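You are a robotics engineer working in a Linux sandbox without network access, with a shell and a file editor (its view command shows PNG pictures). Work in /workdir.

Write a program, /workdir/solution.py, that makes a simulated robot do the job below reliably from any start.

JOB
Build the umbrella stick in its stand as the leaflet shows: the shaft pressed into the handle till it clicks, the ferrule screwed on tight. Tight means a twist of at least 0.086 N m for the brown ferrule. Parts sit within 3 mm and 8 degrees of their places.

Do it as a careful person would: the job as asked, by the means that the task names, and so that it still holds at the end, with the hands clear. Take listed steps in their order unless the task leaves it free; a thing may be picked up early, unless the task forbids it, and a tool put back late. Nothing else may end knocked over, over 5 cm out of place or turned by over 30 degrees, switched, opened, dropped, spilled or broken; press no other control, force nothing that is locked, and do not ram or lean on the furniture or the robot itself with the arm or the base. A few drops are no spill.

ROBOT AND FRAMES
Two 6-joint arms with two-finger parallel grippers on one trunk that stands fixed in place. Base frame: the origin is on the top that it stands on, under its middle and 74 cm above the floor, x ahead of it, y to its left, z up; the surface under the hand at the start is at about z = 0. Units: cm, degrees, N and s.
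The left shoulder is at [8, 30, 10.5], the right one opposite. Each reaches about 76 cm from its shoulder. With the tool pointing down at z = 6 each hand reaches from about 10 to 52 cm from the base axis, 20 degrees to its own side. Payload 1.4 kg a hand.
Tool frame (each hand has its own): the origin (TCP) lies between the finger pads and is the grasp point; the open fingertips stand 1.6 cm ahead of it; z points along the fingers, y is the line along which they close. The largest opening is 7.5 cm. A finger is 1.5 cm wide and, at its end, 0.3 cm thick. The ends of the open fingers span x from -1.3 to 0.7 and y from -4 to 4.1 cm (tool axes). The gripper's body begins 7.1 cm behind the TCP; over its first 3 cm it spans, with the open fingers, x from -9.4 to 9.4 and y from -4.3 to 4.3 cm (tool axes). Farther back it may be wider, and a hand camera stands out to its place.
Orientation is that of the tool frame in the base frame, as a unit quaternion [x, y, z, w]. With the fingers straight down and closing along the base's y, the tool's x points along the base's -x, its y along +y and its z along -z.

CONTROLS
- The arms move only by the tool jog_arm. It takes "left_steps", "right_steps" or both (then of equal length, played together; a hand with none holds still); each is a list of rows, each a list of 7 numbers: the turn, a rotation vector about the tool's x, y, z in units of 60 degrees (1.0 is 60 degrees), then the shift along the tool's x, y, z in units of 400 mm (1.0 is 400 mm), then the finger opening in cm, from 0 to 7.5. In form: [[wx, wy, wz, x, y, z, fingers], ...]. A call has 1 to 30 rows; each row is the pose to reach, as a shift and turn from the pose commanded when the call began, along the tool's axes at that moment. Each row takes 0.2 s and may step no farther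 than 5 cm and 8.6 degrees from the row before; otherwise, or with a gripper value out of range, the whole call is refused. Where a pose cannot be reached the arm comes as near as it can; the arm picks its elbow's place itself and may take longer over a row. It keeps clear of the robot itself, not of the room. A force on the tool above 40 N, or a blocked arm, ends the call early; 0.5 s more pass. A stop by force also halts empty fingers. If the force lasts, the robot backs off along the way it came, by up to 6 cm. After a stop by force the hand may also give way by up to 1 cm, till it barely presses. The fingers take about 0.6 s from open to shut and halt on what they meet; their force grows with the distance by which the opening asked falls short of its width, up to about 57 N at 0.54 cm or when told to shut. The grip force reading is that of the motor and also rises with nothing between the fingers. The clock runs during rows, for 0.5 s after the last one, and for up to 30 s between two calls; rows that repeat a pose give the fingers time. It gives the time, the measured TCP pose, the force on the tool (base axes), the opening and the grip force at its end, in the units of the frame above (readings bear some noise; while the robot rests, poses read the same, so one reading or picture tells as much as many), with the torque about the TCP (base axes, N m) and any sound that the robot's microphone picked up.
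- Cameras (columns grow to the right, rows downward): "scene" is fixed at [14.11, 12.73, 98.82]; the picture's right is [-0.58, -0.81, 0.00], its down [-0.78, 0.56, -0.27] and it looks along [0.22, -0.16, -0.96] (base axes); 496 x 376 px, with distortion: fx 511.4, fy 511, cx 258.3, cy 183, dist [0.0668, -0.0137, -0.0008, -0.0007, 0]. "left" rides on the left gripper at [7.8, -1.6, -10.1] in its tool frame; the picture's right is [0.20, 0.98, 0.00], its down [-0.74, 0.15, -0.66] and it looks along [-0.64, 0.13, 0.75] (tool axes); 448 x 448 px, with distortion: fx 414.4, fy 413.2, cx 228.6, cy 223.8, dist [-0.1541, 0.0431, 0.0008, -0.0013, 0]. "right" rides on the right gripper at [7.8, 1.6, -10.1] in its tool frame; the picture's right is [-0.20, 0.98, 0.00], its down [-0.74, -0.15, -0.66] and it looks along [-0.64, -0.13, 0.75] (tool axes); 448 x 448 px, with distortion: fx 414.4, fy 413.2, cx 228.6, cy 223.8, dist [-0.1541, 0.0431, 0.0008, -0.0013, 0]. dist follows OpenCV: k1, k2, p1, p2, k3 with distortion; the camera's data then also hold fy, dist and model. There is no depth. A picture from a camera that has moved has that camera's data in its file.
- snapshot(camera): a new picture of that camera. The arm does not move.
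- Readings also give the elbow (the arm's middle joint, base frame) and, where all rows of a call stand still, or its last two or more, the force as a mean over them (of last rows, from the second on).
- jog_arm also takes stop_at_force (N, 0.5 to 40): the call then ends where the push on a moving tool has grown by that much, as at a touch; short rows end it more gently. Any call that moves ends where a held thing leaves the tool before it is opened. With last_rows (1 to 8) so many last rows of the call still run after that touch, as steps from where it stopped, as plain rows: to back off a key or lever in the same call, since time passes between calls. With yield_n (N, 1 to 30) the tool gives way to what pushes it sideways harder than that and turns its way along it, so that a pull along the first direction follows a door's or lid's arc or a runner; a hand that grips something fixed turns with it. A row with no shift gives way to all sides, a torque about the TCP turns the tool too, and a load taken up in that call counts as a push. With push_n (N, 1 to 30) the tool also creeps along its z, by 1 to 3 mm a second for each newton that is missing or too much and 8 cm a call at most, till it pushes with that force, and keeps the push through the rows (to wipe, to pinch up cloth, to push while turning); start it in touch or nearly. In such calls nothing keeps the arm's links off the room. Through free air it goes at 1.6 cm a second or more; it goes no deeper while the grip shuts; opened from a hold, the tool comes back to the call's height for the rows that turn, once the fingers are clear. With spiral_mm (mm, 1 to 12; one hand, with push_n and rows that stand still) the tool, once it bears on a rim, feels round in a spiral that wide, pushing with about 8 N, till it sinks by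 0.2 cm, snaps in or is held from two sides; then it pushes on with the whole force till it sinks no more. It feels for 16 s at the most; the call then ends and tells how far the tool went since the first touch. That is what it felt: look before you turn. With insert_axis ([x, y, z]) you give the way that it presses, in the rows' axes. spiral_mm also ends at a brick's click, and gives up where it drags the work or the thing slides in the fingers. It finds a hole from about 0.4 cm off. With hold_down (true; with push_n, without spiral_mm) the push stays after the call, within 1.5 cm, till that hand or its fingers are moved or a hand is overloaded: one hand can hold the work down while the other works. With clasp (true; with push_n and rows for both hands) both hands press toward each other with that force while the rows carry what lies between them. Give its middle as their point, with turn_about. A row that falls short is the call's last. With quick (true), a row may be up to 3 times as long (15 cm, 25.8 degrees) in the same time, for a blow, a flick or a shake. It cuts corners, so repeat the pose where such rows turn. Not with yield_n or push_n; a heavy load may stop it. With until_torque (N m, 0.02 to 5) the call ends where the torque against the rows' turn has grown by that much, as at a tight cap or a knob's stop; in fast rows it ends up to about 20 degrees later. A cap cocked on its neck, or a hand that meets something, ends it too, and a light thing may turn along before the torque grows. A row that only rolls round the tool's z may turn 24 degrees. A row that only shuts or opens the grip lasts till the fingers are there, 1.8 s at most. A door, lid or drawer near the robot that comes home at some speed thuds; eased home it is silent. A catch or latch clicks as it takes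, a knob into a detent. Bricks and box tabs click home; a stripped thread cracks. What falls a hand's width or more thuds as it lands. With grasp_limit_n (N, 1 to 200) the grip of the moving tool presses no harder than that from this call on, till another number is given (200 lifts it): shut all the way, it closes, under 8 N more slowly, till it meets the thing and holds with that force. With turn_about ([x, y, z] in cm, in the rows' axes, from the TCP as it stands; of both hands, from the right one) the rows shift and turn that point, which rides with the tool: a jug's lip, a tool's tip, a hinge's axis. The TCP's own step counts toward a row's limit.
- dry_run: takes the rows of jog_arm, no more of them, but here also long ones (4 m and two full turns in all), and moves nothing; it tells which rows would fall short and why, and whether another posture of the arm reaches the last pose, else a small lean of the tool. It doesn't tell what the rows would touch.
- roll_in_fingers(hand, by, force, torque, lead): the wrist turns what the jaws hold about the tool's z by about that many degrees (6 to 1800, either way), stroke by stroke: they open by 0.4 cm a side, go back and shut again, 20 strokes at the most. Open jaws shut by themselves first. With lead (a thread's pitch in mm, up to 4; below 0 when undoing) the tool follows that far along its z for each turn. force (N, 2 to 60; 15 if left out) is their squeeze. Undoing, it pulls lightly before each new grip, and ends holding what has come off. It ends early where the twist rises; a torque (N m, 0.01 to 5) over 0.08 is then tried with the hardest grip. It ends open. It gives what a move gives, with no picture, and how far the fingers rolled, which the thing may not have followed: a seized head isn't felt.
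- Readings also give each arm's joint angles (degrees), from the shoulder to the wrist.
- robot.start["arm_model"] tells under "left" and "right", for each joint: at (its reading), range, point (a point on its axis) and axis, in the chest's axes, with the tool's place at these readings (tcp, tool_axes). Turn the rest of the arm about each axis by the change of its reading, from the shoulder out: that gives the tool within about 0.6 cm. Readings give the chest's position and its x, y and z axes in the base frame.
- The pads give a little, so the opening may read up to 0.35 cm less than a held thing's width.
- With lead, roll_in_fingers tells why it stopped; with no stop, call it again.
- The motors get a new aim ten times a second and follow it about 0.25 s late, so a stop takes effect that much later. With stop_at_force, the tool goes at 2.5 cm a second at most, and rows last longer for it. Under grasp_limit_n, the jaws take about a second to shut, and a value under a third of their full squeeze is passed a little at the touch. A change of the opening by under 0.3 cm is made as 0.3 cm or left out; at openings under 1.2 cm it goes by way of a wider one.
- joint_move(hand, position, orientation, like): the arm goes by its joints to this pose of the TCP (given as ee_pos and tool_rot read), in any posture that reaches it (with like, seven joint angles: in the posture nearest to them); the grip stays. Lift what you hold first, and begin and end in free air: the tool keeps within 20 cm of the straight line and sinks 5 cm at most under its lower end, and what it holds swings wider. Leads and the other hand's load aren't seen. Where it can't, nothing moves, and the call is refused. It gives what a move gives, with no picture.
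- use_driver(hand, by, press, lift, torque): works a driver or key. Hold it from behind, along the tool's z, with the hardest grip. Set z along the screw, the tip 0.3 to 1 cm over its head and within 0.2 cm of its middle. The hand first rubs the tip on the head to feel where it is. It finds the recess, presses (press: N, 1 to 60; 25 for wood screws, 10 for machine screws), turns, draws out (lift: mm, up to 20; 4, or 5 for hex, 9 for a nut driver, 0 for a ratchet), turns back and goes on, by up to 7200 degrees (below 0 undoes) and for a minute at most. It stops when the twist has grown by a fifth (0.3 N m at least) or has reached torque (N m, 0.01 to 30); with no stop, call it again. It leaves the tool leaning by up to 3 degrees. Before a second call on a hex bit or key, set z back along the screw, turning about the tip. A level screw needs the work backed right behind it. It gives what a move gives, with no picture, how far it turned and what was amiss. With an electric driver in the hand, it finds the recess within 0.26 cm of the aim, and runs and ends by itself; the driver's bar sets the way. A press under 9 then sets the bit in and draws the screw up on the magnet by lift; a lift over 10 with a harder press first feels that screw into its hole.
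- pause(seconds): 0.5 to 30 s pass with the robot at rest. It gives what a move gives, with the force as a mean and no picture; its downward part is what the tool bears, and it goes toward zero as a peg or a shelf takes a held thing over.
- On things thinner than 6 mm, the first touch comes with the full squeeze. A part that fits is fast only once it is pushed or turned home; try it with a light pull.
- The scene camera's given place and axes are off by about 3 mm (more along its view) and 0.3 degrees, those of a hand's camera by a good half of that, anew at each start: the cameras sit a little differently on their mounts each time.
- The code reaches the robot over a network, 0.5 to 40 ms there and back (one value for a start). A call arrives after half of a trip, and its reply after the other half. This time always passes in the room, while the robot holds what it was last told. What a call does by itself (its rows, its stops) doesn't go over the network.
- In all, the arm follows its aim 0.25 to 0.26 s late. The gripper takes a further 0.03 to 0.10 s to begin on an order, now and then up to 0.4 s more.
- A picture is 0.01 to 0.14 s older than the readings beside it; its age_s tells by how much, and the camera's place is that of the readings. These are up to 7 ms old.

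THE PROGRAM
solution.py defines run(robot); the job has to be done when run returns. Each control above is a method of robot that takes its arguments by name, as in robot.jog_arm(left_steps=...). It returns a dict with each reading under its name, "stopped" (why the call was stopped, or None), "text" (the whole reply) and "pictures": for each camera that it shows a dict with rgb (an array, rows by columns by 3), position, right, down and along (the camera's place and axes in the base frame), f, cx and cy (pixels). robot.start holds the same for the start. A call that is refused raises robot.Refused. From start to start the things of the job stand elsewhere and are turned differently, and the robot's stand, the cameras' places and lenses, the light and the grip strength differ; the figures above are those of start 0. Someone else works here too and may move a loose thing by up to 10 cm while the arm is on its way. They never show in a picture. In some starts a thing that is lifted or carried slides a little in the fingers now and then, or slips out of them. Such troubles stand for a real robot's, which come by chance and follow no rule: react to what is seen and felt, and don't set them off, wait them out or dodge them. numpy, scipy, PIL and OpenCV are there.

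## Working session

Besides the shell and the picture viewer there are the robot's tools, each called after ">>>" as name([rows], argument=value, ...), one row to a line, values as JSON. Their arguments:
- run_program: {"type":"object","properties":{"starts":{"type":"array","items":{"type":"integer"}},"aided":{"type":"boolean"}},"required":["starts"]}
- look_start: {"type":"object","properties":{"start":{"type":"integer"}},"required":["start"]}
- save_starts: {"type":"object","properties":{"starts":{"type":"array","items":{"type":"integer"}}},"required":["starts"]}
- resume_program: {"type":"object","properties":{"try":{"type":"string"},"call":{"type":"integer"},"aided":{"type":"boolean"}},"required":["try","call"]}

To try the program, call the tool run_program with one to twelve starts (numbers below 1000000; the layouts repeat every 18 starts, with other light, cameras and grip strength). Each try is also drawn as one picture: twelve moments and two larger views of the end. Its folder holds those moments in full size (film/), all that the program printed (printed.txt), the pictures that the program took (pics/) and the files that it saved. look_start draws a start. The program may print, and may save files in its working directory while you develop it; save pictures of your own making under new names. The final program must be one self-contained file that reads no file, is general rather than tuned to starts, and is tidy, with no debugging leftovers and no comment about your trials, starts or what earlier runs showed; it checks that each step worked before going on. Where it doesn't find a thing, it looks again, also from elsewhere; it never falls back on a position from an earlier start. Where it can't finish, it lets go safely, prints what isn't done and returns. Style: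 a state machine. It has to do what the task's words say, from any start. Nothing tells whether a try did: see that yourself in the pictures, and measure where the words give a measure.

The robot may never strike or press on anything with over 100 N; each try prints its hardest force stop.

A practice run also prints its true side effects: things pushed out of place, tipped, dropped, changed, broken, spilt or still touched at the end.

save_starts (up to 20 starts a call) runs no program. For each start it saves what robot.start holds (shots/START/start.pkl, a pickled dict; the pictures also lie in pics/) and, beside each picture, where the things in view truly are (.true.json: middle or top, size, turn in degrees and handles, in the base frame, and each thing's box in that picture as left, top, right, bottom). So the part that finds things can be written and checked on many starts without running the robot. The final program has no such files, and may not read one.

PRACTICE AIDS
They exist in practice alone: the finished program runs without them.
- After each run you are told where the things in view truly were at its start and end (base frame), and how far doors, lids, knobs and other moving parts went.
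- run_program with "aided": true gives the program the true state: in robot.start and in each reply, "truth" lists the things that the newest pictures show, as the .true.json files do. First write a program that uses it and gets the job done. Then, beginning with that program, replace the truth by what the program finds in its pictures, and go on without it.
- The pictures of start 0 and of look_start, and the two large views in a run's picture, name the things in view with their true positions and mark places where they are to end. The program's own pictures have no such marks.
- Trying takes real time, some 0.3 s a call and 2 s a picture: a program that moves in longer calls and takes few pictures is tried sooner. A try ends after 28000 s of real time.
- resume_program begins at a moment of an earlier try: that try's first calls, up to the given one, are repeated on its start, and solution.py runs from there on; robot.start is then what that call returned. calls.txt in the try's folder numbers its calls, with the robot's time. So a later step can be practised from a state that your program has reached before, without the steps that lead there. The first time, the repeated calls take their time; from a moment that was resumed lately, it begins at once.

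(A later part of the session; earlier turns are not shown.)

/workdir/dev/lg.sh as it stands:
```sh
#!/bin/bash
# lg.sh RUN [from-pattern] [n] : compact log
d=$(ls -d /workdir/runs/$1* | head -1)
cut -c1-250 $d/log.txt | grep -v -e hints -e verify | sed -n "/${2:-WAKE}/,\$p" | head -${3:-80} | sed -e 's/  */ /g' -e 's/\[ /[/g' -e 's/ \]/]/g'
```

>>> run_program(starts=[83,95,221,300,301,302,303,304,305,306,307], aided=true)

```text
start 83: the program ran to its end; ended at 1288 s after 774 calls; force stops 0; side effects: none; picture: runs/026_start83/film.png
truly, at the start (base frame, cm): square blue handle middle [15.2, 24.4, 2.8], turned 146.0 degrees; yellow tip cup middle [17.9, 6.7, 0.9], turned 61.0 degrees; buffer spring middle [27.9, 14.7, 2.2], turned 17.0 degrees; slim runner middle [29.6, -3.7, 3.0], turned 5.0 degrees; white stop sleeve middle [43.3, -9.5, 1.1], turned -71.0 degrees; top notch middle [32.2, 7.2, 0.7], turned -130.0 degrees; green felt washer middle [34.5, -15.9, 2.1], turned -100.0 degrees; red rosette middle [23.7, 20.5, 2.1], turned -87.0 degrees; silver top cap middle [20.6, -19.7, 2.3], turned -100.0 degrees; short shaft middle [36.7, 21.1, 9.7], turned -87.0 degrees; brown ferrule middle [40.4, -4.5, 1.9], turned 33.0 degrees; teal upper shell middle [35.8, -30.5, 1.8], turned -90.0 degrees; red upper shell middle [35.8, -36.0, 1.8], turned -90.0 degrees; yellow upper shell middle [35.8, -41.5, 1.8], turned -90.0 degrees; shell board middle [30.0, -36.0, 0.5], turned -90.0 degrees; peg board middle [30.3, 17.8, 2.0], turned -87.0 degrees
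truly, at the end (base frame, cm): square blue handle middle [30.0, -0.5, 3.6], turned -176.0 degrees; yellow tip cup middle [30.0, -0.5, 7.3], turned 40.0 degrees; slim runner middle [30.0, -0.6, 11.5], turned -15.0 degrees; red rosette middle [30.0, -0.5, 19.0], turned -123.0 degrees; silver top cap middle [30.0, -0.5, 19.6], turned -103.0 degrees; brown ferrule middle [30.0, -0.5, 21.9], turned 7.0 degrees; red lower shell middle [24.6, -41.5, 1.7], turned -90.0 degrees; teal lower shell middle [24.6, -36.0, 1.7], turned -90.0 degrees; yellow upper shell middle [35.8, -41.5, 1.8], turned -90.0 degrees; shell board middle [30.0, -36.0, 0.5], turned -90.0 degrees; yellow lower shell middle [24.6, -30.5, 1.7], turned -90.0 degrees; red upper shell middle [35.8, -36.0, 1.8], turned -90.0 degrees; teal upper shell middle [35.8, -30.5, 1.8], turned -90.0 degrees; peg board middle [27.5, -17.8, 1.1], turned -100.0 degrees; peg board middle [30.3, 17.8, 2.0], turned -87.0 degrees; handle leaflet middle [58.5, -57.4, 13.3], turned -90.0 degrees
Ferrule: twist 0.15 N m.
The umbrella stick is built.

start 95: the program ran to its end; ended at 1264 s after 793 calls; force stops 0; side effects: none; picture: runs/026_start95/film.png
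truly, at the start (base frame, cm): square blue handle middle [42.8, 33.5, 2.8], turned -49.0 degrees; yellow tip cup middle [10.0, -4.1, 0.9], turned -59.0 degrees; buffer spring middle [24.2, 32.9, 1.3], turned 67.0 degrees; slim runner middle [27.2, 0.6, 2.2], turned 7.0 degrees; white stop sleeve middle [20.1, -2.8, 1.1], turned 55.0 degrees; top notch middle [22.9, 6.3, 0.7], turned 108.0 degrees; green felt washer middle [41.5, -7.5, 2.1], turned -90.0 degrees; red rosette middle [24.0, 22.2, 2.1], turned -95.0 degrees; silver top cap middle [28.5, -13.5, 2.3], turned -90.0 degrees; short shaft middle [37.0, 21.2, 9.7], turned -95.0 degrees; brown ferrule middle [43.4, -19.6, 1.9], turned -27.0 degrees; red upper shell middle [40.8, -31.0, 1.8], turned -90.0 degrees; teal upper shell middle [40.8, -25.5, 1.8], turned -90.0 degrees; yellow upper shell middle [40.8, -36.5, 1.8], turned -90.0 degrees; shell board middle [35.0, -31.0, 0.5], turned -90.0 degrees; teal lower shell middle [29.6, -31.0, 1.7], turned -90.0 degrees
truly, at the end (base frame, cm): square blue handle middle [35.0, 4.5, 3.6], turned -86.0 degrees; yellow tip cup middle [35.0, 4.5, 7.3], turned -121.0 degrees; slim runner middle [35.0, 4.5, 11.5], turned 0.0 degrees; white stop sleeve middle [35.0, 4.5, 14.8], turned 85.0 degrees; top notch middle [35.0, 4.5, 18.0], turned 81.0 degrees; green felt washer middle [35.0, 4.5, 18.8], turned -105.0 degrees; red rosette middle [35.0, 4.5, 19.0], turned -134.0 degrees; silver top cap middle [35.0, 4.5, 19.6], turned -88.0 degrees; short shaft middle [35.0, 4.5, 12.6], turned -98.0 degrees; brown ferrule middle [35.0, 4.5, 21.9], turned -51.0 degrees; red lower shell middle [29.6, -36.5, 1.7], turned -90.0 degrees; teal lower shell middle [29.6, -31.0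, 1.7], turned -90.0 degrees; yellow upper shell middle [40.8, -36.5, 1.8], turned -90.0 degrees; shell board middle [35.0, -31.0, 0.5], turned -90.0 degrees; yellow lower shell middle [29.6, -25.5, 1.7], turned -90.0 degrees; red upper shell middle [40.8, -31.0, 1.8], turned -90.0 degrees
Ferrule: twist 0.17 N m.
The umbrella stick is built.

start 221: the program ran to its end; ended at 1430 s after 856 calls; force stops 0; side effects: none; picture: runs/026_start221/film.png
truly, at the start (base frame, cm): square blue handle middle [42.8, 33.5, 2.8], turned -49.0 degrees; yellow tip cup middle [10.0, -4.1, 0.9], turned -59.0 degrees; buffer spring middle [24.2, 32.9, 1.3], turned 67.0 degrees; slim runner middle [27.2, 0.6, 2.2], turned 7.0 degrees; white stop sleeve middle [20.1, -2.8, 1.1], turned 55.0 degrees; top notch middle [22.9, 6.3, 0.7], turned 108.0 degrees; red rosette middle [24.0, 22.2, 2.1], turned -95.0 degrees; short shaft middle [37.0, 21.2, 9.7], turned -95.0 degrees; brown ferrule middle [43.4, -19.6, 1.9], turned -27.0 degrees; red upper shell middle [40.8, -31.0, 1.8], turned -90.0 degrees; teal upper shell middle [40.8, -25.5, 1.8], turned -90.0 degrees; yellow upper shell middle [40.8, -36.5, 1.8], turned -90.0 degrees; shell board middle [35.0, -31.0, 0.5], turned -90.0 degrees; teal lower shell middle [29.6, -31.0, 1.7], turned -90.0 degrees; yellow lower shell middle [29.6, -25.5, 1.7], turned -90.0 degrees; red lower shell middle [29.6, -36.5, 1.7], turned -90.0 degrees
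truly, at the end (base frame, cm): slim runner middle [35.0, 4.5, 11.5], turned 5.0 degrees; white stop sleeve middle [35.0, 4.5, 14.8], turned 87.0 degrees; red rosette middle [35.0, 4.5, 19.0], turned -117.0 degrees; silver top cap middle [35.0, 4.5, 19.6], turned -88.0 degrees; brown ferrule middle [35.0, 4.5, 21.9], turned -7.0 degrees; red lower shell middle [29.6, -36.5, 1.7], turned -90.0 degrees; teal lower shell middle [29.6, -31.0, 1.7], turned -90.0 degrees; yellow upper shell middle [40.8, -36.5, 1.8], turned -90.0 degrees; shell board middle [35.0, -31.0, 0.5], turned -90.0 degrees; yellow lower shell middle [29.6, -25.5, 1.7], turned -90.0 degrees; peg board middle [30.1, 18.7, 2.0], turned -95.0 degrees; button board middle [35.0, -74.0, 1.0], turned -90.0 degrees; peg board middle [35.0, -10.5, 1.1], turned -90.0 degrees; handle leaflet middle [63.4, -52.5, 13.3], turned -90.0 degrees
Ferrule: twist 0.14 N m.
The umbrella stick is built.

start 300: the program ran to its end; ended at 1369 s after 873 calls; force stops 0; side effects: none; picture: runs/026_start300/film.png
truly, at the start (base frame, cm): square blue handle middle [42.0, 9.2, 2.8], turned -2.0 degrees; yellow tip cup middle [44.1, 3.2, 0.9], turned -12.0 degrees; buffer spring middle [19.2, 17.6, 1.3], turned 178.0 degrees; slim runner middle [24.9, -4.2, 2.2], turned 119.0 degrees; white stop sleeve middle [50.2, -10.0, 1.1], turned 152.0 degrees; top notch middle [25.4, 18.6, 0.7], turned 66.0 degrees; green felt washer middle [45.9, -9.1, 2.1], turned -91.0 degrees; red rosette middle [33.4, 22.6, 2.1], turned -85.0 degrees; silver top cap middle [32.9, -15.0, 2.3], turned -91.0 degrees; short shaft middle [46.4, 23.8, 9.7], turned -85.0 degrees; brown ferrule middle [50.0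, -0.9, 1.9], turned -106.0 degrees; red upper shell middle [40.8, -31.0, 1.8], turned -90.0 degrees; teal upper shell middle [40.8, -25.5, 1.8], turned -90.0 degrees; yellow upper shell middle [40.8, -36.5, 1.8], turned -90.0 degrees; peg board middle [40.2, 20.3, 2.0], turned -85.0 degrees; shell board middle [35.0, -31.0, 0.5], turned -90.0 degrees
truly, at the end (base frame, cm): square blue handle middle [35.0, 4.5, 3.6], turned 4.0 degrees; yellow tip cup middle [35.0, 4.5, 7.3], turned 8.0 degrees; buffer spring middle [35.0, 4.5, 8.0], turned 166.0 degrees; slim runner middle [35.0, 4.5, 11.5], turned 143.0 degrees; white stop sleeve middle [35.0, 4.5, 14.8], turned -179.0 degrees; red rosette middle [35.0, 4.5, 19.0], turned -103.0 degrees; silver top cap middle [35.0, 4.5, 19.6], turned -85.0 degrees; short shaft middle [35.0, 4.5, 12.6], turned -112.0 degrees; brown ferrule middle [35.0, 4.5, 21.9], turned -108.0 degrees; red lower shell middle [29.6, -36.5, 1.7], turned -90.0 degrees; teal lower shell middle [29.6, -31.0, 1.7], turned -90.0 degrees; yellow upper shell middle [40.8, -36.5, 1.8], turned -90.0 degrees; shell board middle [35.0, -31.0, 0.5], turned -90.0 degrees; yellow lower shell middle [29.6, -25.5, 1.7], turned -90.0 degrees; red upper shell middle [40.8, -31.0, 1.8], turned -90.0 degrees; teal upper shell middle [40.8, -25.5, 1.8], turned -90.0 degrees
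Washer: it is no longer where it was.
Ferrule: twist 0.14 N m.
The umbrella stick is built.

start 301: the program ran to its end; ended at 1244 s after 747 calls; force stops 0; side effects: none; picture: runs/026_start301/film.png
truly, at the start (base frame, cm): square blue handle middle [29.4, 27.5, 2.8], turned 146.0 degrees; yellow tip cup middle [32.2, 4.1, 1.7], turned -14.0 degrees; buffer spring middle [39.8, -0.5, 1.3], turned 72.0 degrees; slim runner middle [23.6, -5.7, 1.0], turned 107.0 degrees; white stop sleeve middle [43.1, -25.0, 1.1], turned -176.0 degrees; top notch middle [38.1, 24.1, 0.7], turned -65.0 degrees; green felt washer middle [38.3, -12.6, 2.1], turned -87.0 degrees; red rosette middle [23.5, 17.5, 2.1], turned -90.0 degrees; silver top cap middle [25.6, -19.2, 2.3], turned -87.0 degrees; short shaft middle [36.5, 17.5, 9.7], turned -90.0 degrees; brown ferrule middle [36.8, -4.4, 1.9], turned -179.0 degrees; teal upper shell middle [35.8, -30.5, 1.8], turned -90.0 degrees; red upper shell middle [35.8, -36.0, 1.8], turned -90.0 degrees; yellow upper shell middle [35.8, -41.5, 1.8], turned -90.0 degrees; shell board middle [30.0, -36.0, 0.5], turned -90.0 degrees; yellow lower shell middle [24.6, -30.5, 1.7], turned -90.0 degrees
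truly, at the end (base frame, cm): square blue handle middle [30.0, -0.5, 3.6], turned 94.0 degrees; yellow tip cup middle [30.0, -0.6, 7.3], turned 26.0 degrees; buffer spring middle [30.0, -0.5, 8.0], turned 87.0 degrees; slim runner middle [29.9, -0.5, 11.5], turned -128.0 degrees; white stop sleeve middle [30.0, -0.5, 14.8], turned -131.0 degrees; red rosette middle [30.0, -0.5, 19.0], turned -131.0 degrees; silver top cap middle [30.0, -0.5, 19.6], turned -100.0 degrees; brown ferrule middle [30.0, -0.5, 21.9], turned 149.0 degrees; red lower shell middle [24.6, -41.5, 1.7], turned -90.0 degrees; teal lower shell middle [24.6, -36.0, 1.7], turned -90.0 degrees; yellow upper shell middle [35.8, -41.5, 1.8], turned -90.0 degrees; shell board middle [30.0, -36.0, 0.5], turned -90.0 degrees; yellow lower shell middle [24.6, -30.5, 1.7], turned -90.0 degrees; red upper shell middle [35.8, -36.0, 1.8], turned -90.0 degrees; teal upper shell middle [35.8, -30.5, 1.8], turned -90.0 degrees; peg board middle [32.0, -15.9, 1.1], turned -87.0 degrees
Ferrule: twist 0.14 N m.
The umbrella stick is built.

start 302: the program ran to its end; ended at 1217 s after 746 calls; force stops 0; side effects: none; picture: runs/026_start302/film.png
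truly, at the start (base frame, cm): square blue handle middle [43.9, 2.5, 2.8], turned -35.0 degrees; yellow tip cup middle [13.8, -15.1, 0.9], turned -89.0 degrees; buffer spring middle [46.0, 8.6, 1.3], turned -69.0 degrees; slim runner middle [18.1, 2.6, 2.2], turned -33.0 degrees; white stop sleeve middle [41.8, -3.0, 1.1], turned 133.0 degrees; top notch middle [30.3, 9.7, 1.0], turned -3.0 degrees; green felt washer middle [43.4, -10.9, 2.1], turned -95.0 degrees; red rosette middle [26.1, 25.5, 2.1], turned -74.0 degrees; silver top cap middle [29.9, -15.8, 2.3], turned -95.0 degrees; short shaft middle [38.6, 29.0, 9.7], turned -74.0 degrees; brown ferrule middle [15.0, -7.4, 1.9], turned -61.0 degrees; red upper shell middle [40.8, -31.0, 1.8], turned -90.0 degrees; teal upper shell middle [40.8, -25.5, 1.8], turned -90.0 degrees; yellow upper shell middle [40.8, -36.5, 1.8], turned -90.0 degrees; shell board middle [35.0, -31.0, 0.5], turned -90.0 degrees; peg board middle [33.1, 24.4, 2.0], turned -74.0 degrees
truly, at the end (base frame, cm): square blue handle middle [35.0, 4.5, 3.6], turned 4.0 degrees; yellow tip cup middle [35.0, 4.5, 7.3], turned -44.0 degrees; buffer spring middle [34.9, 4.5, 8.0], turned -66.0 degrees; slim runner middle [35.0, 4.5, 11.5], turned -49.0 degrees; white stop sleeve middle [35.0, 4.5, 14.8], turned 153.0 degrees; top notch middle [35.0, 4.5, 18.0], turned -106.0 degrees; green felt washer middle [35.0, 4.5, 18.8], turned -100.0 degrees; red rosette middle [35.0, 4.5, 19.0], turned -122.0 degrees; silver top cap middle [35.0, 4.5, 19.6], turned -98.0 degrees; short shaft middle [35.0, 4.5, 12.6], turned -108.0 degrees; brown ferrule middle [35.0, 4.5, 21.9], turned -72.0 degrees; red lower shell middle [29.6, -36.5, 1.7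], turned -90.0 degrees; teal lower shell middle [29.6, -31.0, 1.7], turned -90.0 degrees; yellow upper shell middle [40.8, -36.5, 1.8], turned -90.0 degrees; shell board middle [35.0, -31.0, 0.5], turned -90.0 degrees; yellow lower shell middle [29.6, -25.5, 1.7], turned -90.0 degrees
Ferrule: twist 0.23 N m.
The umbrella stick is built.

start 303: the program ran to its end; ended at 1261 s after 793 calls; force stops 0; side effects: none; picture: runs/026_start303/film.png
truly, at the start (base frame, cm): square blue handle middle [32.3, 29.9, 2.8], turned 37.0 degrees; yellow tip cup middle [43.0, -10.0, 0.9], turned 54.0 degrees; buffer spring middle [20.1, 4.0, 1.3], turned -50.0 degrees; slim runner middle [36.4, 3.9, 2.2], turned 152.0 degrees; white stop sleeve middle [44.2, -1.4, 1.1], turned 20.0 degrees; top notch middle [38.7, -1.7, 0.7], turned -159.0 degrees; green felt washer middle [33.0, -12.4, 2.1], turned -94.0 degrees; red rosette middle [24.1, 18.6, 2.1], turned -92.0 degrees; silver top cap middle [19.7, -17.5, 2.3], turned -94.0 degrees; short shaft middle [37.0, 18.0, 9.7], turned -92.0 degrees; brown ferrule middle [43.2, -15.6, 1.9], turned 76.0 degrees; teal upper shell middle [35.8, -30.5, 1.8], turned -90.0 degrees; red upper shell middle [35.8, -36.0, 1.8], turned -90.0 degrees; yellow upper shell middle [35.8, -41.5, 1.8], turned -90.0 degrees; shell board middle [30.0, -36.0, 0.5], turned -90.0 degrees; yellow lower shell middle [24.6, -30.5, 1.7], turned -90.0 degrees
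truly, at the end (base frame, cm): square blue handle middle [30.0, -0.5, 3.6], turned -86.0 degrees; yellow tip cup middle [30.0, -0.5, 7.3], turned 102.0 degrees; buffer spring middle [30.1, -0.5, 8.0], turned -52.0 degrees; slim runner middle [30.1, -0.5, 11.5], turned 147.0 degrees; white stop sleeve middle [30.0, -0.5, 14.8], turned 42.0 degrees; red rosette middle [30.0, -0.5, 19.0], turned -116.0 degrees; silver top cap middle [30.1, -0.5, 19.6], turned -100.0 degrees; brown ferrule middle [30.0, -0.5, 21.9], turned 74.0 degrees; red lower shell middle [24.6, -41.5, 1.7], turned -90.0 degrees; teal lower shell middle [24.6, -36.0, 1.7], turned -90.0 degrees; yellow upper shell middle [35.8, -41.5, 1.8], turned -90.0 degrees; shell board middle [30.0, -36.0, 0.5], turned -90.0 degrees; yellow lower shell middle [24.6, -30.5, 1.7], turned -90.0 degrees; red upper shell middle [35.8, -36.0, 1.8], turned -90.0 degrees; teal upper shell middle [35.8, -30.5, 1.8], turned -90.0 degrees; peg board middle [30.4, 15.3, 2.0], turned -93.0 degrees
Ferrule: twist 0.16 N m.
The umbrella stick is built.

start 304: the program ran to its end; ended at 1217 s after 733 calls; force stops 0; side effects: none; picture: runs/026_start304/film.png
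truly, at the start (base frame, cm): square blue handle middle [29.4, 29.9, 2.8], turned 49.0 degrees; yellow tip cup middle [11.0, -13.9, 0.9], turned -68.0 degrees; buffer spring middle [41.7, -3.7, 1.3], turned 90.0 degrees; slim runner middle [28.7, -3.8, 3.0], turned 31.0 degrees; white stop sleeve middle [16.6, -22.3, 1.1], turned 37.0 degrees; green felt washer middle [35.9, -10.9, 2.1], turned -88.0 degrees; red rosette middle [17.5, 13.9, 2.1], turned -81.0 degrees; silver top cap middle [23.1, -17.3, 2.3], turned -88.0 degrees; short shaft middle [30.3, 15.9, 9.7], turned -81.0 degrees; brown ferrule middle [32.7, -24.0, 1.9], turned 178.0 degrees; teal upper shell middle [35.8, -30.5, 1.8], turned -90.0 degrees; red upper shell middle [35.8, -36.0, 1.8], turned -90.0 degrees; yellow upper shell middle [35.8, -41.5, 1.8], turned -90.0 degrees; shell board middle [30.0, -36.0, 0.5], turned -90.0 degrees; yellow lower shell middle [24.6, -30.5, 1.7], turned -90.0 degrees; teal lower shell middle [24.6, -36.0, 1.7], turned -90.0 degrees
truly, at the end (base frame, cm): square blue handle middle [30.0, -0.5, 3.6], turned 5.0 degrees; yellow tip cup middle [30.0, -0.5, 7.3], turned -29.0 degrees; buffer spring middle [29.9, -0.5, 8.0], turned 80.0 degrees; slim runner middle [30.0, -0.5, 11.5], turned 24.0 degrees; white stop sleeve middle [30.0, -0.5, 14.8], turned 69.0 degrees; top notch middle [30.0, -0.5, 18.0], turned 144.0 degrees; green felt washer middle [30.0, -0.5, 18.8], turned -111.0 degrees; red rosette middle [30.0, -0.5, 19.0], turned -116.0 degrees; silver top cap middle [30.0, -0.5, 19.6], turned -72.0 degrees; short shaft middle [30.0, -0.5, 12.6], turned -84.0 degrees; brown ferrule middle [30.0, -0.5, 21.9], turned 165.0 degrees; red lower shell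 middle [24.6, -41.5, 1.7], turned -90.0 degrees; teal lower shell middle [24.6, -36.0, 1.7], turned -90.0 degrees; yellow upper shell middle [35.8, -41.5, 1.8], turned -90.0 degrees; shell board middle [30.0, -36.0, 0.5], turned -90.0 degrees; yellow lower shell middle [24.6, -30.5, 1.7], turned -90.0 degrees
Ferrule: twist 0.14 N m.
The umbrella stick is built.

start 305: the program ran to its end; ended at 1475 s after 723 calls; force stops 1, the hardest at 40 N; side effects: none; picture: runs/026_start305/film.png
truly, at the start (base frame, cm): square blue handle middle [36.2, 19.3, 3.7], turned 145.0 degrees; yellow tip cup middle [13.7, 2.8, 0.9], turned 21.0 degrees; buffer spring middle [40.0, 3.5, 1.3], turned 92.0 degrees; slim runner middle [16.4, -15.2, 2.2], turned 137.0 degrees; white stop sleeve middle [15.3, -5.1, 1.1], turned -13.0 degrees; top notch middle [26.0, 8.2, 1.5], turned -129.0 degrees; green felt washer middle [37.0, -5.0, 2.1], turned -81.0 degrees; red rosette middle [28.2, 27.2, 2.1], turned -105.0 degrees; silver top cap middle [25.0, -12.9, 2.3], turned -81.0 degrees; short shaft middle [40.8, 23.9, 9.7], turned -105.0 degrees; brown ferrule middle [40.9, 11.3, 1.9], turned 162.0 degrees; red upper shell middle [35.8, -31.0, 1.8], turned -90.0 degrees; teal upper shell middle [35.8, -25.5, 1.8], turned -90.0 degrees; yellow upper shell middle [35.8, -36.5, 1.8], turned -90.0 degrees; peg board middle [33.7, 22.6, 2.0], turned -105.0 degrees; shell board middle [30.0, -31.0, 0.5], turned -90.0 degrees
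truly, at the end (base frame, cm): square blue handle middle [30.0, 4.5, 3.6], turned -179.0 degrees; yellow tip cup middle [30.0, 4.5, 7.3], turned -10.0 degrees; buffer spring middle [29.9, 4.4, 18.6], turned 100.0 degrees; slim runner middle [16.4, -15.2, 2.2], turned 137.0 degrees; white stop sleeve middle [15.3, -5.1, 1.1], turned -13.0 degrees; top notch middle [24.8, 8.4, 0.9], turned -124.0 degrees; green felt washer middle [37.0, -5.0, 2.1], turned -81.0 degrees; red rosette middle [28.1, 27.2, 2.1], turned -105.0 degrees; silver top cap middle [25.0, -12.9, 2.3], turned -81.0 degrees; short shaft middle [30.0, 4.5, 12.6], turned -110.0 degrees; brown ferrule middle [15.6, 2.3, 1.9], turned 141.0 degrees; red lower shell middle [24.6, -36.5, 1.7], turned -90.0 degrees; teal lower shell middle [24.6, -31.0, 1.7], turned -90.0 degrees; yellow upper shell middle [35.8, -36.5, 1.8], turned -90.0 degrees; shell board middle [30.0, -31.0, 0.5], turned -90.0 degrees; red upper shell middle [35.8, -31.0, 1.8], turned -90.0 degrees
Spring: it is not to be seen on the stand.
Spring: the fingers did not close on it.
Spring: no hand can get at it.
Spring: it is not to be seen.
Spring: the fingers did not close on it.
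Spring: the fingers did not close on it.
Spring: a move ended early: stopped in row 21 (right hand): the force on the tool passed its limit at 40 N (the readings are from after the stop); the commanded pose is now the measured one.
Not done: the spring is not on the stick; the runner is not on the stick; the sleeve is not on the stick; the notch is not on the stick; the washer is not on the stick; the rosette is not on the stick; the cap is not on the stick; the ferrule is not on the stick.

start 306: the program ran to its end; ended at 1165 s after 724 calls; force stops 0; side effects: none; picture: runs/026_start306/film.png
truly, at the start (base frame, cm): square blue handle middle [47.9, 10.1, 2.8], turned -24.0 degrees; yellow tip cup middle [28.5, 8.6, 0.9], turned -40.0 degrees; buffer spring middle [49.4, 28.4, 1.3], turned -7.0 degrees; slim runner middle [18.6, 1.3, 2.2], turned -62.0 degrees; white stop sleeve middle [11.2, -12.3, 1.1], turned -56.0 degrees; top notch middle [37.5, 19.2, 1.6], turned 34.0 degrees; green felt washer middle [45.3, -7.0, 2.1], turned -83.0 degrees; red rosette middle [26.0, 23.5, 2.1], turned -92.0 degrees; silver top cap middle [33.2, -14.6, 2.3], turned -83.0 degrees; short shaft middle [39.0, 23.0, 9.7], turned -92.0 degrees; brown ferrule middle [42.9, 7.5, 1.9], turned 154.0 degrees; red upper shell middle [40.8, -31.0, 1.8], turned -90.0 degrees; teal upper shell middle [40.8, -25.5, 1.8], turned -90.0 degrees; yellow upper shell middle [40.8, -36.5, 1.8], turned -90.0 degrees; shell board middle [35.0, -31.0, 0.5], turned -90.0 degrees; teal lower shell middle [29.6, -31.0, 1.7], turned -90.0 degrees
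truly, at the end (base frame, cm): square blue handle middle [35.0, 4.5, 3.6], turned 4.0 degrees; yellow tip cup middle [35.0, 4.5, 7.3], turned -19.0 degrees; buffer spring middle [35.0, 4.4, 8.0], turned -33.0 degrees; slim runner middle [35.0, 4.5, 11.5], turned -81.0 degrees; white stop sleeve middle [35.0, 4.5, 14.8], turned -6.0 degrees; top notch middle [35.0, 4.5, 18.0], turned 85.0 degrees; green felt washer middle [35.0, 4.5, 18.8], turned -70.0 degrees; red rosette middle [35.0, 4.5, 19.0], turned -121.0 degrees; silver top cap middle [35.0, 4.5, 19.6], turned -77.0 degrees; short shaft middle [35.0, 4.5, 12.6], turned -100.0 degrees; brown ferrule middle [35.0, 4.5, 21.9], turned 128.0 degrees; red lower shell middle [29.6, -36.5, 1.7], turned -90.0 degrees; teal lower shell middle [29.6, -31.0, 1.7], turned -90.0 degrees; yellow lower shell middle [29.6, -25.5, 1.7], turned -90.0 degrees; shell board middle [35.0, -31.0, 0.5], turned -90.0 degrees; yellow upper shell middle [40.8, -36.5, 1.8], turned -90.0 degrees
Ferrule: twist 0.15 N m.
The umbrella stick is built.

start 307: the program ran to its end; ended at 1281 s after 811 calls; force stops 0; side effects: none; picture: runs/026_start307/film.png
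truly, at the start (base frame, cm): square blue handle middle [46.9, -0.4, 2.8], turned 97.0 degrees; yellow tip cup middle [49.1, 9.6, 0.9], turned -48.0 degrees; buffer spring middle [43.8, 7.6, 1.3], turned 91.0 degrees; slim runner middle [47.4, -8.3, 2.2], turned 112.0 degrees; white stop sleeve middle [25.6, -3.3, 1.1], turned 94.0 degrees; top notch middle [25.1, 1.6, 0.7], turned 119.0 degrees; green felt washer middle [37.4, -11.1, 2.1], turned -96.0 degrees; red rosette middle [22.2, 23.8, 2.1], turned -84.0 degrees; silver top cap middle [23.9, -15.7, 2.3], turned -96.0 degrees; short shaft middle [35.1, 25.2, 9.7], turned -84.0 degrees; brown ferrule middle [46.1, -14.0, 1.9], turned -28.0 degrees; red upper shell middle [40.8, -31.0, 1.8], turned -90.0 degrees; teal upper shell middle [40.8, -25.5, 1.8], turned -90.0 degrees; yellow upper shell middle [40.8, -36.5, 1.8], turned -90.0 degrees; shell board middle [35.0, -31.0, 0.5], turned -90.0 degrees; yellow lower shell middle [29.6, -25.5, 1.7], turned -90.0 degrees
truly, at the end (base frame, cm): square blue handle middle [35.0, 4.5, 3.6], turned -175.0 degrees; yellow tip cup middle [35.0, 4.5, 7.3], turned -58.0 degrees; slim runner middle [35.1, 4.5, 11.5], turned 141.0 degrees; white stop sleeve middle [35.0, 4.5, 14.8], turned 117.0 degrees; red rosette middle [35.0, 4.5, 19.0], turned -128.0 degrees; silver top cap middle [35.0, 4.5, 19.6], turned -96.0 degrees; brown ferrule middle [35.0, 4.5, 21.9], turned -38.0 degrees; red lower shell middle [29.6, -36.5, 1.7], turned -90.0 degrees; teal lower shell middle [29.6, -31.0, 1.7], turned -90.0 degrees; yellow upper shell middle [40.8, -36.5, 1.8], turned -90.0 degrees; shell board middle [35.0, -31.0, 0.5], turned -90.0 degrees; yellow lower shell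 middle [29.6, -25.5, 1.7], turned -90.0 degrees; red upper shell middle [40.8, -31.0, 1.8], turned -90.0 degrees; peg board middle [28.9, 21.5, 2.0], turned -84.0 degrees; teal upper shell middle [40.8, -25.5, 1.8], turned -90.0 degrees; peg board middle [30.7, -13.4, 1.1], turned -96.0 degrees
Ferrule: twist 0.16 N m.
The umbrella stick is built.
```

```bash
cd /workdir; bash dev/lg.sh 026_start305 "THREAD spring" 150 | cut -c1-230
```

```text
[244 406s] == THREAD spring
[248 414s] measure 32 [0.31 0.42 0.38] held [0.08 0.03 -0.18] -0.0 target [-0.14 0.21 -0.01] [-0.2 0.2] rel [0.13 -0.26 23.73] tilt 1.3 <30.1 4.2 24.9 t1 y100>
[251 418s] measure 33 [0.38 0.39 0.38] held [-0.14 0. -0.23] 0.0 target [-0. -0.07 0.22] [-0.2 0.3] rel [0.11 -0.04 21.9] tilt 0.3 <30.1 4.5 23.0 t1 y100>
[251 418s] settle 0 2.6
[256 421s] measure 34 [0.43 0.4 0.37] held [-0. -0.01 -0.02] -0.0 target [0.09 -0.04 -0.02] [-0.4 0.4] rel [-0.15 -0.03 21.89] tilt 0.6 <29.8 4.5 23.0 t1 y100>
[256 421s] settle 0 1.1
[259 422s] measure 35 [0.44 0.4 0.37] held [0. 0.02 -0.01] 0.0 target [0.02 -0.01 0.02] [-0.4 0.5] rel [-0.12 -0.07 21.87] tilt 0.7 <29.9 4.5 23.0 t1 y100>
[260 424s] sank 1.39 dq [0.02 2.5 0.08 -0.02 -0.01 -0.] [-1.8 -2.6 -2.5]
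[262 424s] measure 36 [0.46 0.41 0.38] held [0.1 0. 0.] -0.0 target [0. 0.11 0.11] [-0.2 0.7] rel [0.08 0.11 19.97] tilt 2.7 <30.2 4.9 21.2 t3 y100>
[262 424s] enter 0 depth 1.36 beside 0.14
[263 430s] lowered 18.07 for 18.28 [0.09 -0.01]
[265 430s] measure 37 [0.48 0.44 0.4] held [-0.05 -0.02 0.08] -0.0 target [0. -0.04 0.08] [-0.4 0.1] rel [0.15 0.09 17.95] tilt 1.0 <30.1 4.6 19.2 t1 y100>
[265 430s] settle 0 5.5
[269 433s] measure 38 [0.38 0.35 0.32] held [-0.06 -0.01 0.04] 0.0 target [-0.19 0.05 -0.04] [-0.5 -0.1] rel [0.19 -0.05 17.74] tilt 1.2 <30.1 4.3 19.0 t1 y99>
[269 433s] settle 0 4.1
[278 439s] measure 39 [0.35 0.32 0.3] held [-0.01 -0.01 0.06] -0.0 target [-0.07 0.01 0.] [-0.8 -0.1] rel [0.01 -0.04 17.74] tilt 1.1 <29.8 4.3 19.0 t0 y100>
[279 442s] sank 1.29 dq [0.08 0.9 0.07 -1.02 0.07 -0.] [-2.1 -2.4 0.8]
[281 442s] measure 40 [0.39 0.35 0.32] held [-0.06 -0.01 0.03] -0.0 target [0.25 0.28 0.] [-0.7 0.3] rel [0.1 0.12 17.33] tilt 0.7 <30.1 4.8 18.6 t0 y100>
[281 442s] enter 0 depth -0.03 beside 0.16
[284 444s] measure 41 [0.28 0.35 0.31] held [0.18 0. 0.11] -0.0 target [0.05 0.04 0.04] [-1. -0.3] rel [0.04 -0.06 17.4] tilt 0.7 <29.9 4.4 18.9 t0 y100>
[284 444s] settle 0 1.7
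[289 447s] measure 42 [0.33 0.31 0.3] held [0.02 0. -0.01] 0.0 target [-0.07 0.07 -0.04] [-0.9 -0.4] rel [0.03 -0.11 17.68] tilt 0.5 <29.9 4.3 19.1 t1 y100>
[289 447s] settle 0 1.9
[294 450s] measure 43 [0.41 0.38 0.35] held [0.01 -0.01 -0.03] 0.0 target [0.02 -0.1 0.02] [-0.8 -0.7] rel [-0.09 0.05 17.68] tilt 0.6 <29.7 4.4 19.1 t1 y100>
[294 450s] settle 0 1.4
[298 453s] measure 44 [0.37 0.35 0.32] held [-0.02 -0.02 0.02] -0.0 target [-0.01 0.06 -0.05] [-1.1 -0.5] rel [-0.02 -0.09 17.72] tilt 0.6 <29.8 4.3 19.2 t1 y100>
[299 455s] sank 1.27 dq [0.06 1.01 0.06 -0.59 -0.01 0.] [-3.1 -2.8 0.6]
[301 455s] measure 45 [0.32 0.37 0.35] held [-0.12 0.03 -0.22] -0.0 target [0.11 0.15 0.01] [-1.1 -0.2] rel [0.03 -0. 17.39] tilt 0.8 <30.0 4.6 18.6 t0 y100>
[301 455s] enter 1 depth -0.09 beside 0.03
[304 457s] measure 46 [0.32 0.3 0.28] held [0.02 0.01 -0.03] -0.0 target [-0.02 -0.03 0.04] [-1.1 -0.4] rel [0.01 0. 17.51] tilt 0.6 <29.9 4.4 18.7 t1 y100>
[304 457s] settle 0 1.4
[310 461s] measure 47 [0.37 0.39 0.35] held [-0.06 0.01 -0.01] 0.0 target [-0.02 -0.04 0.04] [-1.1 -0.3] rel [0. -0.02 17.74] tilt 0.3 <29.9 4.3 18.9 t1 y100>
[310 461s] settle 0 1.5
[314 464s] measure 48 [0.3 0.27 0.25] held [0.07 -0.01 0.06] -0.0 target [0.05 -0.02 -0.05] [-1.1 -0.4] rel [-0.06 -0.1 17.66] tilt 0.5 <29.8 4.3 18.9 t1 y100>
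[315 466s] sank 1.21 dq [0.09 1.86 -0.03 -0.69 0.09 0.01] [-0.9 -1.1 -1.2]
[317 466s] measure 49 [0.36 0.36 0.31] held [-0.05 -0.02 0.19] 0.0 target [0.03 0.06 0.07] [-1.1 -0.2] rel [0.31 0.33 16.33] tilt 1.6 <30.1 4.7 17.8 t0 y100>
[317 466s] enter 2 depth 0.97 beside 0.45
[320 468s] measure 50 [0.31 0.32 0.27] held [0.11 0.02 -0.03] -0.0 target [-0.05 -0.23 0.09] [-1. -0.7] rel [0.03 -0.02 17.38] tilt 1.0 <29.8 4.1 18.9 t0 y100>
[320 468s] settle 0 1.1
[323 470s] measure 51 [0.33 0.32 0.32] held [0.02 0. 0.05] 0.0 target [0.03 0.1 -0.1] [-1. -0.8] rel [-0.05 -0.1 17.75] tilt 0.5 <29.7 4.1 19.2 t1 y100>
[323 470s] settle 0 1.8
[327 472s] measure 52 [0.35 0.35 0.32] held [-0.09 0.01 -0.15] -0.0 target [-0.02 0.03 -0.01] [-1. -0.5] rel [-0.04 -0.08 17.98] tilt 0.4 <29.8 4.2 19.3 t1 y100>
[328 474s] sank 1.53 dq [-0.11 2.17 0.03 -0.84 -0.01 0.01] [-0.6 -1.7 -0.4]
[330 474s] measure 53 [0.36 0.39 0.38] held [-0.18 -0.03 0.14] 0.0 target [0.14 0.15 -0.05] [-1.1 -0.5] rel [0.33 0.38 16.71] tilt 1.7 <30.1 4.7 18.0 t0 y100>
[330 474s] enter 3 depth 0.59 beside 0.50
[333 481s] == CHECK spring
[335 481s] on stand 6.7 [0. 0.12] 54 <29.9 4.4 18.6 t1 y100> <30.0 4.5 3.6 t0 y-179>
[338 488s] on stand 6.7 [0.16] 55 <29.9 4.4 18.6 t1 y100> <30.0 4.5 3.6 t0 y-179>
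[340 492s] on stand 6.7 [0.12] 56 <29.9 4.4 18.6 t1 y100> <30.0 4.5 3.6 t0 y-179>
[342 499s] on stand 17.3 [0.24 0.28 0.39] 57 <29.9 4.4 18.6 t1 y100> <30.0 4.5 3.6 t0 y-179>
[342 499s] on stand 17.8 [0.21 0.23 0.39] 58 <29.9 4.4 18.6 t1 y100> <30.0 4.5 3.6 t0 y-179>
[342 499s] on stand 18.3 [0.22 0.22 0.35] 59 <29.9 4.4 18.6 t1 y100> <30.0 4.5 3.6 t0 y-179>
[342 499s] on stand 18.8 [0.24 0.23 0.34] 60 <29.9 4.4 18.6 t1 y100> <30.0 4.5 3.6 t0 y-179>
[342 499s] on stand 19.3 [0.18 0.15 0.25] 61 <29.9 4.4 18.6 t1 y100> <30.0 4.5 3.6 t0 y-179>
[342 499s] on stand 19.8 [0.21 0.16 0.28] 62 <29.9 4.4 18.6 t1 y100> <30.0 4.5 3.6 t0 y-179>
[342 499s] on stand 20.3 [0.19 0.15 0.3] 63 <29.9 4.4 18.6 t1 y100> <30.0 4.5 3.6 t0 y-179>
[342 499s] on stand 20.8 [0.09 0.09 0.23] 64 <29.9 4.4 18.6 t1 y100> <30.0 4.5 3.6 t0 y-179>
[342 499s] on stand 21.3 [0.1 0.09 0.18] 65 <29.9 4.4 18.6 t1 y100> <30.0 4.5 3.6 t0 y-179>
[342 499s] TROUBLE it is not to be seen on the stand 
[342 499s] == RECOVER spring
[344 507s] == FIND spring
[346 508s] fixture board 1 0.93 [31.45 -9.14 0.] 9 1
[346 508s] fixture board 2 0.86 [34.2 22.43 0.] 165 1
[378 592s] == PICK spring
[378 592s] grasp right False 2.9 lean -90 world -3 az -179 open 2.9 [26.09 8.65 1.09]
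[384 616s] glance 66 0.37 [-0.03 -0.32 -0.02] [0.02 0.1 -1.75] <29.9 4.4 18.6 t1 y100>
[386 618s] glance 67 0.26 [-0.05 -0.05 0.02] [-0. -0.06 0.48] <29.9 4.4 18.6 t1 y100>
[395 628s] settle 8 1.2
[397 630s] gripped 0.0 7.9
[397 630s] TROUBLE the fingers did not close on it 
[397 630s] == RECOVER spring
[399 635s] == FIND spring
[402 646s] fixture board 1 0.93 [31.2 -9.18 0.] 9 1
[402 646s] fixture board 2 0.86 [34.2 22.43 0.] 165 1
[446 762s] == PICK spring
[446 762s] == PICK ferrule
[446 762s] grasp left False 7.5 lean 15 world 15 az -35 open 3.3 [41.54 10.85 -0.1]
[450 768s] glance 68 0.64 [-0.08 -0.12 -0.02] [0. 0. 0.16] <40.9 11.3 1.9 t0 y162>
[453 772s] glance 69 0.68 [0.01 -0.02 0.02] [0. 0. -0.23] <40.9 11.3 1.9 t0 y162>
[461 781s] gripped 1.52 13.4
[463 784s] lifted 70 1.52 0.56 <40.7 11.3 6.4 t1 y161>
[463 784s] == SET_ASIDE ferrule
[463 784s] resting place [16. 2. 0.] [-0. 0. 1.] 14.880111440497163
[472 805s] == NEXT ferrule
[472 805s] == PICK spring
[472 805s] TROUBLE no hand can get at it 
[472 805s] == RECOVER spring
[473 807s] == FIND spring
[476 815s] fixture board 1 0.93 [31.2 -9.18 0.] 9 1
[476 815s] fixture board 2 0.86 [34.2 22.43 0.] 165 1
[595 1136s] TROUBLE it is not to be seen 
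[595 1136s] == RECOVER spring
[597 1142s] == FIND spring
[598 1142s] fixture board 1 0.93 [31.24 -9.42 0.] 9 1
[598 1142s] fixture board 2 0.86 [34.2 22.43 0.] 165 1
[621 1205s] == PICK spring
[621 1205s] grasp right False 2.2 lean -90 world -7 az -7 open 2.2 [32.97 -0.36 0.83]
[627 1221s] glance 71 0.35 [0.78 -0.17 0.36] [0.04 -0.07 3.84] <29.9 4.4 18.6 t1 y100>
[629 1223s] glance 72 0.37 [-0.07 -0.02 -0.03] [0.02 0.05 0.22] <29.9 4.4 18.6 t1 y100>
[634 1230s] gripped 0.0 0.1
[634 1230s] TROUBLE the fingers did not close on it 
[634 1230s] == RECOVER spring
[636 1235s] == FIND spring
[638 1240s] fixture board 1 0.93 [31.2 -9.18 0.] 9 1
[638 1240s] fixture board 2 0.86 [34.2 22.43 0.] 165 1
[672 1344s] == PICK spring
[672 1344s] grasp right False 2.2 lean 90 world 3 az -2 open 2.2 [31.01 -0.33 1.1]
[677 1360s] glance 73 0.45 [0.18 -0.05 0.1] [-0.01 -0.04 1.4] <29.9 4.4 18.6 t1 y100>
[679 1362s] glance 74 0.41 [-0.08 0.01 -0.05] [0.01 -0.17 -0.04] <29.9 4.4 18.6 t1 y100>
[682 1368s] gripped 0.0 2.3
[682 1368s] TROUBLE the fingers did not close on it 
[682 1368s] == RECOVER spring
[685 1374s] == FIND spring
[688 1380s] fixture board 1 0.93 [31.24 -9.42 0.] 9 1
[688 1380s] fixture board 2 0.85 [34.2 22.43 0.] 165 1
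[721 1470s] REPLY stopped in row 21 (right hand): the force on the tool passed its limit at 40 N (the readings are from after the stop); the commanded pose is now the measured one ['stops so far: 1, the hardest at 40 N', 'stopped 
[722 1470s] REPLY None ['stops so far: 1, the hardest at 40 N']
[722 1470s] TRAVEL a move ended early: stopped in row 21 (right hand): the force on the tool passed its limit at 40 N (the readings are from after the stop); the commanded pose is now the measured one [[-0.7 19.04 83.78 66.98 80.9
 [-1.12 59.31 26.33 84.78 96.5 44.45]]
[722 1470s] TROUBLE a move ended early: stopped in row 21 (right hand): the force on the tool passed its limit at 40 N (the readings are from after the stop); the commanded pose is now the measured one 
[722 1470s] == FINISH spring
[723 1475s] REPLY None ['stops so far: 1, the hardest at 40 N']
```

```bash
cd /workdir; cat > dev/enter_stats.py <<'EOF'
import glob,re,sys,collections
S=collections.defaultdict(list);B=collections.defaultdict(list);C=collections.defaultdict(list)
for f in sorted(sum((glob.glob(f'/workdir/runs/{p}*/log.txt') for p in sys.argv[1:]),[])):
    name=None;phase=0
    for l in open(f):
        m=re.search(r'== (\w+) (\w+)',l)
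        if m: name=m[2];phase=0;first=m[1]=='CHECK'
        m=re.search(r'enter (\d) depth (\S+) beside (\S+)',l)
        if m:
            k,d,b=int(m[1]),float(m[2]),float(m[3])
            if k==0: phase+=1;S[name,phase].append(0)
            S[name,phase][-1]=k
            if d>.35: B[name,phase].append(b)
        m=re.search(r'on stand (\S+) \[(.*?)\]',l)
        if m and first: first=False;C[name].append(max(map(float,m[2].split())))
import numpy as np
for k in S: print(k,dict(sorted(collections.Counter(S[k]).items())),'beside',np.percentile(B[k],[50,90,100]).round(2))
for k in C: print(k,np.sort(C[k])[:6],np.median(C[k]))
EOF
python dev/enter_stats.py 018 022 026 | head -40; grep -n "verify\|hints" runs/026_start305/log.txt | grep spring | cut -c1-200 | awk '{print}' | head -50
```

```text
('handle', 1) {0: 30} beside [0.12 0.19 0.22]
('shaft', 1) {0: 29, 3: 1} beside [0.04 0.07 0.08]
('cup', 1) {0: 29} beside [0.16 0.18 0.18]
('cup', 2) {0: 29} beside [0.04 0.05 0.06]
('spring', 1) {0: 29} beside [0.15 0.18 0.24]
('spring', 2) {0: 26, 1: 1, 2: 1, 3: 1} beside [0.06 0.1  0.5 ]
('runner', 1) {0: 28} beside [0.17 0.19 0.21]
('runner', 2) {0: 27, 1: 1} beside [0.06 0.07 0.1 ]
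('sleeve', 1) {0: 28} beside [0.15 0.16 0.17]
('sleeve', 2) {0: 28} beside [0.04 0.05 0.06]
('notch', 1) {0: 28} beside [0.06 0.07 0.09]
('washer', 1) {0: 24, 1: 3, 3: 1} beside [0.07 0.1  0.13]
('rosette', 1) {0: 28} beside [0.08 0.1  0.12]
('cap', 1) {0: 28} beside [0.08 0.09 0.1 ]
('ferrule', 1) {0: 28} beside [0.02 0.05 0.14]
handle [0.57 0.57 0.58 0.58 0.6  0.6 ] 0.65
shaft [0.55 0.56 0.56 0.56 0.57 0.57] 0.625
cup [0.7  0.71 0.71 0.73 0.73 0.73] 0.78
spring [0.12 0.5  0.52 0.52 0.53 0.55] 0.57
runner [0.51 0.52 0.52 0.54 0.55 0.56] 0.62
sleeve [0.57 0.57 0.58 0.6  0.61 0.61] 0.67
notch [0.56 0.56 0.56 0.57 0.57 0.58] 0.6
washer [0.61 0.62 0.64 0.65 0.66 0.66] 0.68
rosette [0.66 0.67 0.67 0.68 0.68 0.69] 0.72
cap [0.52 0.53 0.54 0.55 0.56 0.56] 0.585
ferrule [0.37 0.41 0.43 0.43 0.44 0.46] 0.495
30:[70 157s] hints spring [(0.64, array([40.,  3.])), (0.4, array([ 55., -37.])), (0.26, array([39., 23.])), (0.26, array([50., 35.])), (0.24, array([37., 21.])), (0.13, array([45., 43.]))]
31:[70 157s]   verify spring [40.2   2.95  1.3 ] 2 0.79 [40.6   2.92  1.16] [0. 0. 1.]
32:[72 162s]   verify spring [40.6   2.92  1.16] 2 0.8 [40.32  2.95  1.31] [-0. -0.  1.]
179:[346 508s] hints spring [(0.62, array([36., 11.])), (0.4, array([ 55., -37.])), (0.13, array([32.,  8.]))]
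180:[350 518s]   verify spring [36.03 10.93  1.3 ] 2 0.04 [34.45  9.28  0.85] [ 0.56  0.82 -0.14]
181:[355 532s]   verify spring [ 55.22 -37.47   1.3 ] 2 0.26 [ 54.74 -38.83   1.69] [-0. -0.  1.]
182:[357 539s] hints spring [(0.4, array([2., 6.])), (0.37, array([34.,  5.]))]
183:[364 562s]   verify spring [1.83 6.19 1.3 ] 2 0.04 [0.79 5.64 1.26] [ 0.92 -0.37 -0.15]
184:[364 562s]   verify spring [33.89  4.58  1.4 ] 2 0.14 [33.15  3.87  2.26] [-0.  0.  1.]
185:[366 567s] hints spring [(0.68, array([15., -5.])), (0.42, array([31.,  1.]))]
186:[368 570s]   verify spring [15.42 -5.05  1.3 ] 2 0.24 [15.42 -5.07  1.14] [-0.  0.  1.]
187:[368 570s]   verify spring [30.52  0.98  2.1 ] 2 0.19 [31.54 -0.13  1.04] [ 1.   -0.02  0.02]
188:[370 575s] hints spring [(0.56, array([33., -6.]))]
189:[370 575s]   verify spring [32.61 -6.17  2.2 ] 2 0.08 [30.98 -4.53  1.15] [-0.01 -0.98 -0.22]
190:[372 578s] hints spring []
191:[374 581s] hints spring [(0.34, array([28.,  9.])), (0.29, array([30.,  0.]))]
192:[376 585s]   verify spring [28.13  9.    1.4 ] 2 0.17 [27.41  8.67  1.14] [-1.   -0.01 -0.04]
193:[376 585s]   verify spring [30.14  0.42  1.4 ] 3 0.19 [31.58 -0.13  1.03] [ 1.   -0.02  0.01]
194:[378 592s] hints spring [(0.54, array([37.,  5.])), (0.2, array([26.,  9.]))]
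195:[378 592s]   verify spring [37.08  4.66  0.6 ] 3 0.02 [35.89  3.75  0.28] [-0.84  0.53 -0.03]
196:[378 592s]   verify spring [26.31  8.67  1.3 ] 3 0.35 [27.39  8.66  1.16] [1.   0.01 0.05]
208:[402 646s] hints spring [(0.63, array([36., 11.])), (0.4, array([ 57., -37.])), (0.14, array([32.,  8.]))]
209:[406 655s]   verify spring [36.03 10.93  1.3 ] 2 0.04 [34.52  9.32  0.68] [ 0.65  0.76 -0.04]
210:[413 673s]   verify spring [ 56.69 -36.86   1.3 ] 2 0.27 [ 55.36 -37.55   0.65] [ 0.97 -0.15  0.17]
211:[415 680s] hints spring [(0.33, array([3., 5.])), (0.27, array([34.,  4.])), (0.27, array([ 9., 21.]))]
212:[422 704s]   verify spring [3.05 5.4  0.6 ] 2 0.1 [1.23 4.5  0.52] [ 0.95 -0.31 -0.08]
213:[422 704s]   verify spring [33.76  3.69  1.4 ] 2 0.13 [33.67  3.52  1.51] [-0.03  0.99  0.14]
214:[431 728s]   verify spring [ 9.26 21.25  0.6 ] 2 0.11 [ 9.3  21.42  0.62] [ 0.03  1.   -0.03]
215:[433 733s] hints spring [(0.42, array([49.,  1.])), (0.24, array([29., 26.]))]
216:[437 740s]   verify spring [48.69  0.58  0.6 ] 2 0.18 [48.3   1.29  1.2 ] [ 0.06  0.99 -0.08]
217:[442 755s]   verify spring [28.7  25.52  1.5 ] 2 0.01 [28.72 25.82  1.09] [ 0.97 -0.25 -0.02]
218:[446 762s]   verify spring [48.3   1.29  1.2 ] 2 0.36 [48.75  2.26  1.04] [ 0.07 -0.99 -0.11]
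236:[476 815s] hints spring [(0.62, array([36., 11.])), (0.43, array([ 57., -37.])), (0.17, array([ 20., -32.])), (0.14, array([32.,  8.])), (0.12, array([ 37., -26.]))]
237:[480 825s]   verify spring [36.03 10.93  1.3 ] 2 0.03 [34.52  9.26  0.5 ] [-0.77 -0.62  0.16]
238:[487 841s]   verify spring [ 56.69 -36.66   1.3 ] 1 0.19 [ 55.15 -37.75   0.39] [ 0.49  0.82 -0.28]
239:[491 853s]   verify spring [ 20.28 -31.72   0.6 ] 2 0.02 [ 21.58 -30.97   1.27] [-0.99 -0.1   0.  ]
240:[491 853s]   verify spring [32.48  8.49  1.4 ] 2 0.2 [33.8   7.63  0.88] [ 0.1   0.97 -0.21]
241:[497 866s]   verify spring [ 37.46 -25.94   1.3 ] 2 0.03 [ 38.94 -24.72   1.14] [-0.63  0.77 -0.11]
242:[499 870s] hints spring [(0.4, array([2., 6.])), (0.27, array([34.,  4.]))]
243:[505 893s]   verify spring [1.88 5.98 1.3 ] 2 0.1 [0.17 4.73 1.54] [-0.  0.  1.]
244:[505 893s]   verify spring [34.03  3.55  1.4 ] 2 0.11 [33.43  3.79  1.53] [ 0.01 -1.   -0.05]
245:[507 898s] hints spring [(0.64, array([15., -5.])), (0.42, array([30.,  1.]))]
246:[509 901s]   verify spring [15.42 -5.05  1.3 ] 2 0.26 [15.49 -5.22  0.93] [0. 0. 1.]
247:[509 901s]   verify spring [30.46  0.98  2.1 ] 2 0.13 [31.12  0.38  1.86] [1.   0.04 0.08]
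248:[511 906s] hints spring [(0.57, array([32., -6.])), (0.42, array([ 59., -25.])), (0.15, array([ 61., -39.]))]
249:[515 912s]   verify spring [32.22 -6.04  2.2 ] 2 0.0 [30.84 -7.39  1.41] [ 0.11 -0.99  0.02]
250:[515 912s]   verify spring [ 59.18 -25.25   0.6 ] 2 0.06 [ 59.73 -24.33   0.59] [0.82 0.57 0.09]
251:[515 912s]   verify spring [ 60.89 -39.1    0.6 ] 2 0.09 [ 61.19 -39.27   0.41] [-0.84  0.44 -0.3 ]
252:[517 918s] hints spring []
253:[519 921s] hints spring [(0.39, array([ 60., -28.])), (0.3, array([35.,  4.]))]
```

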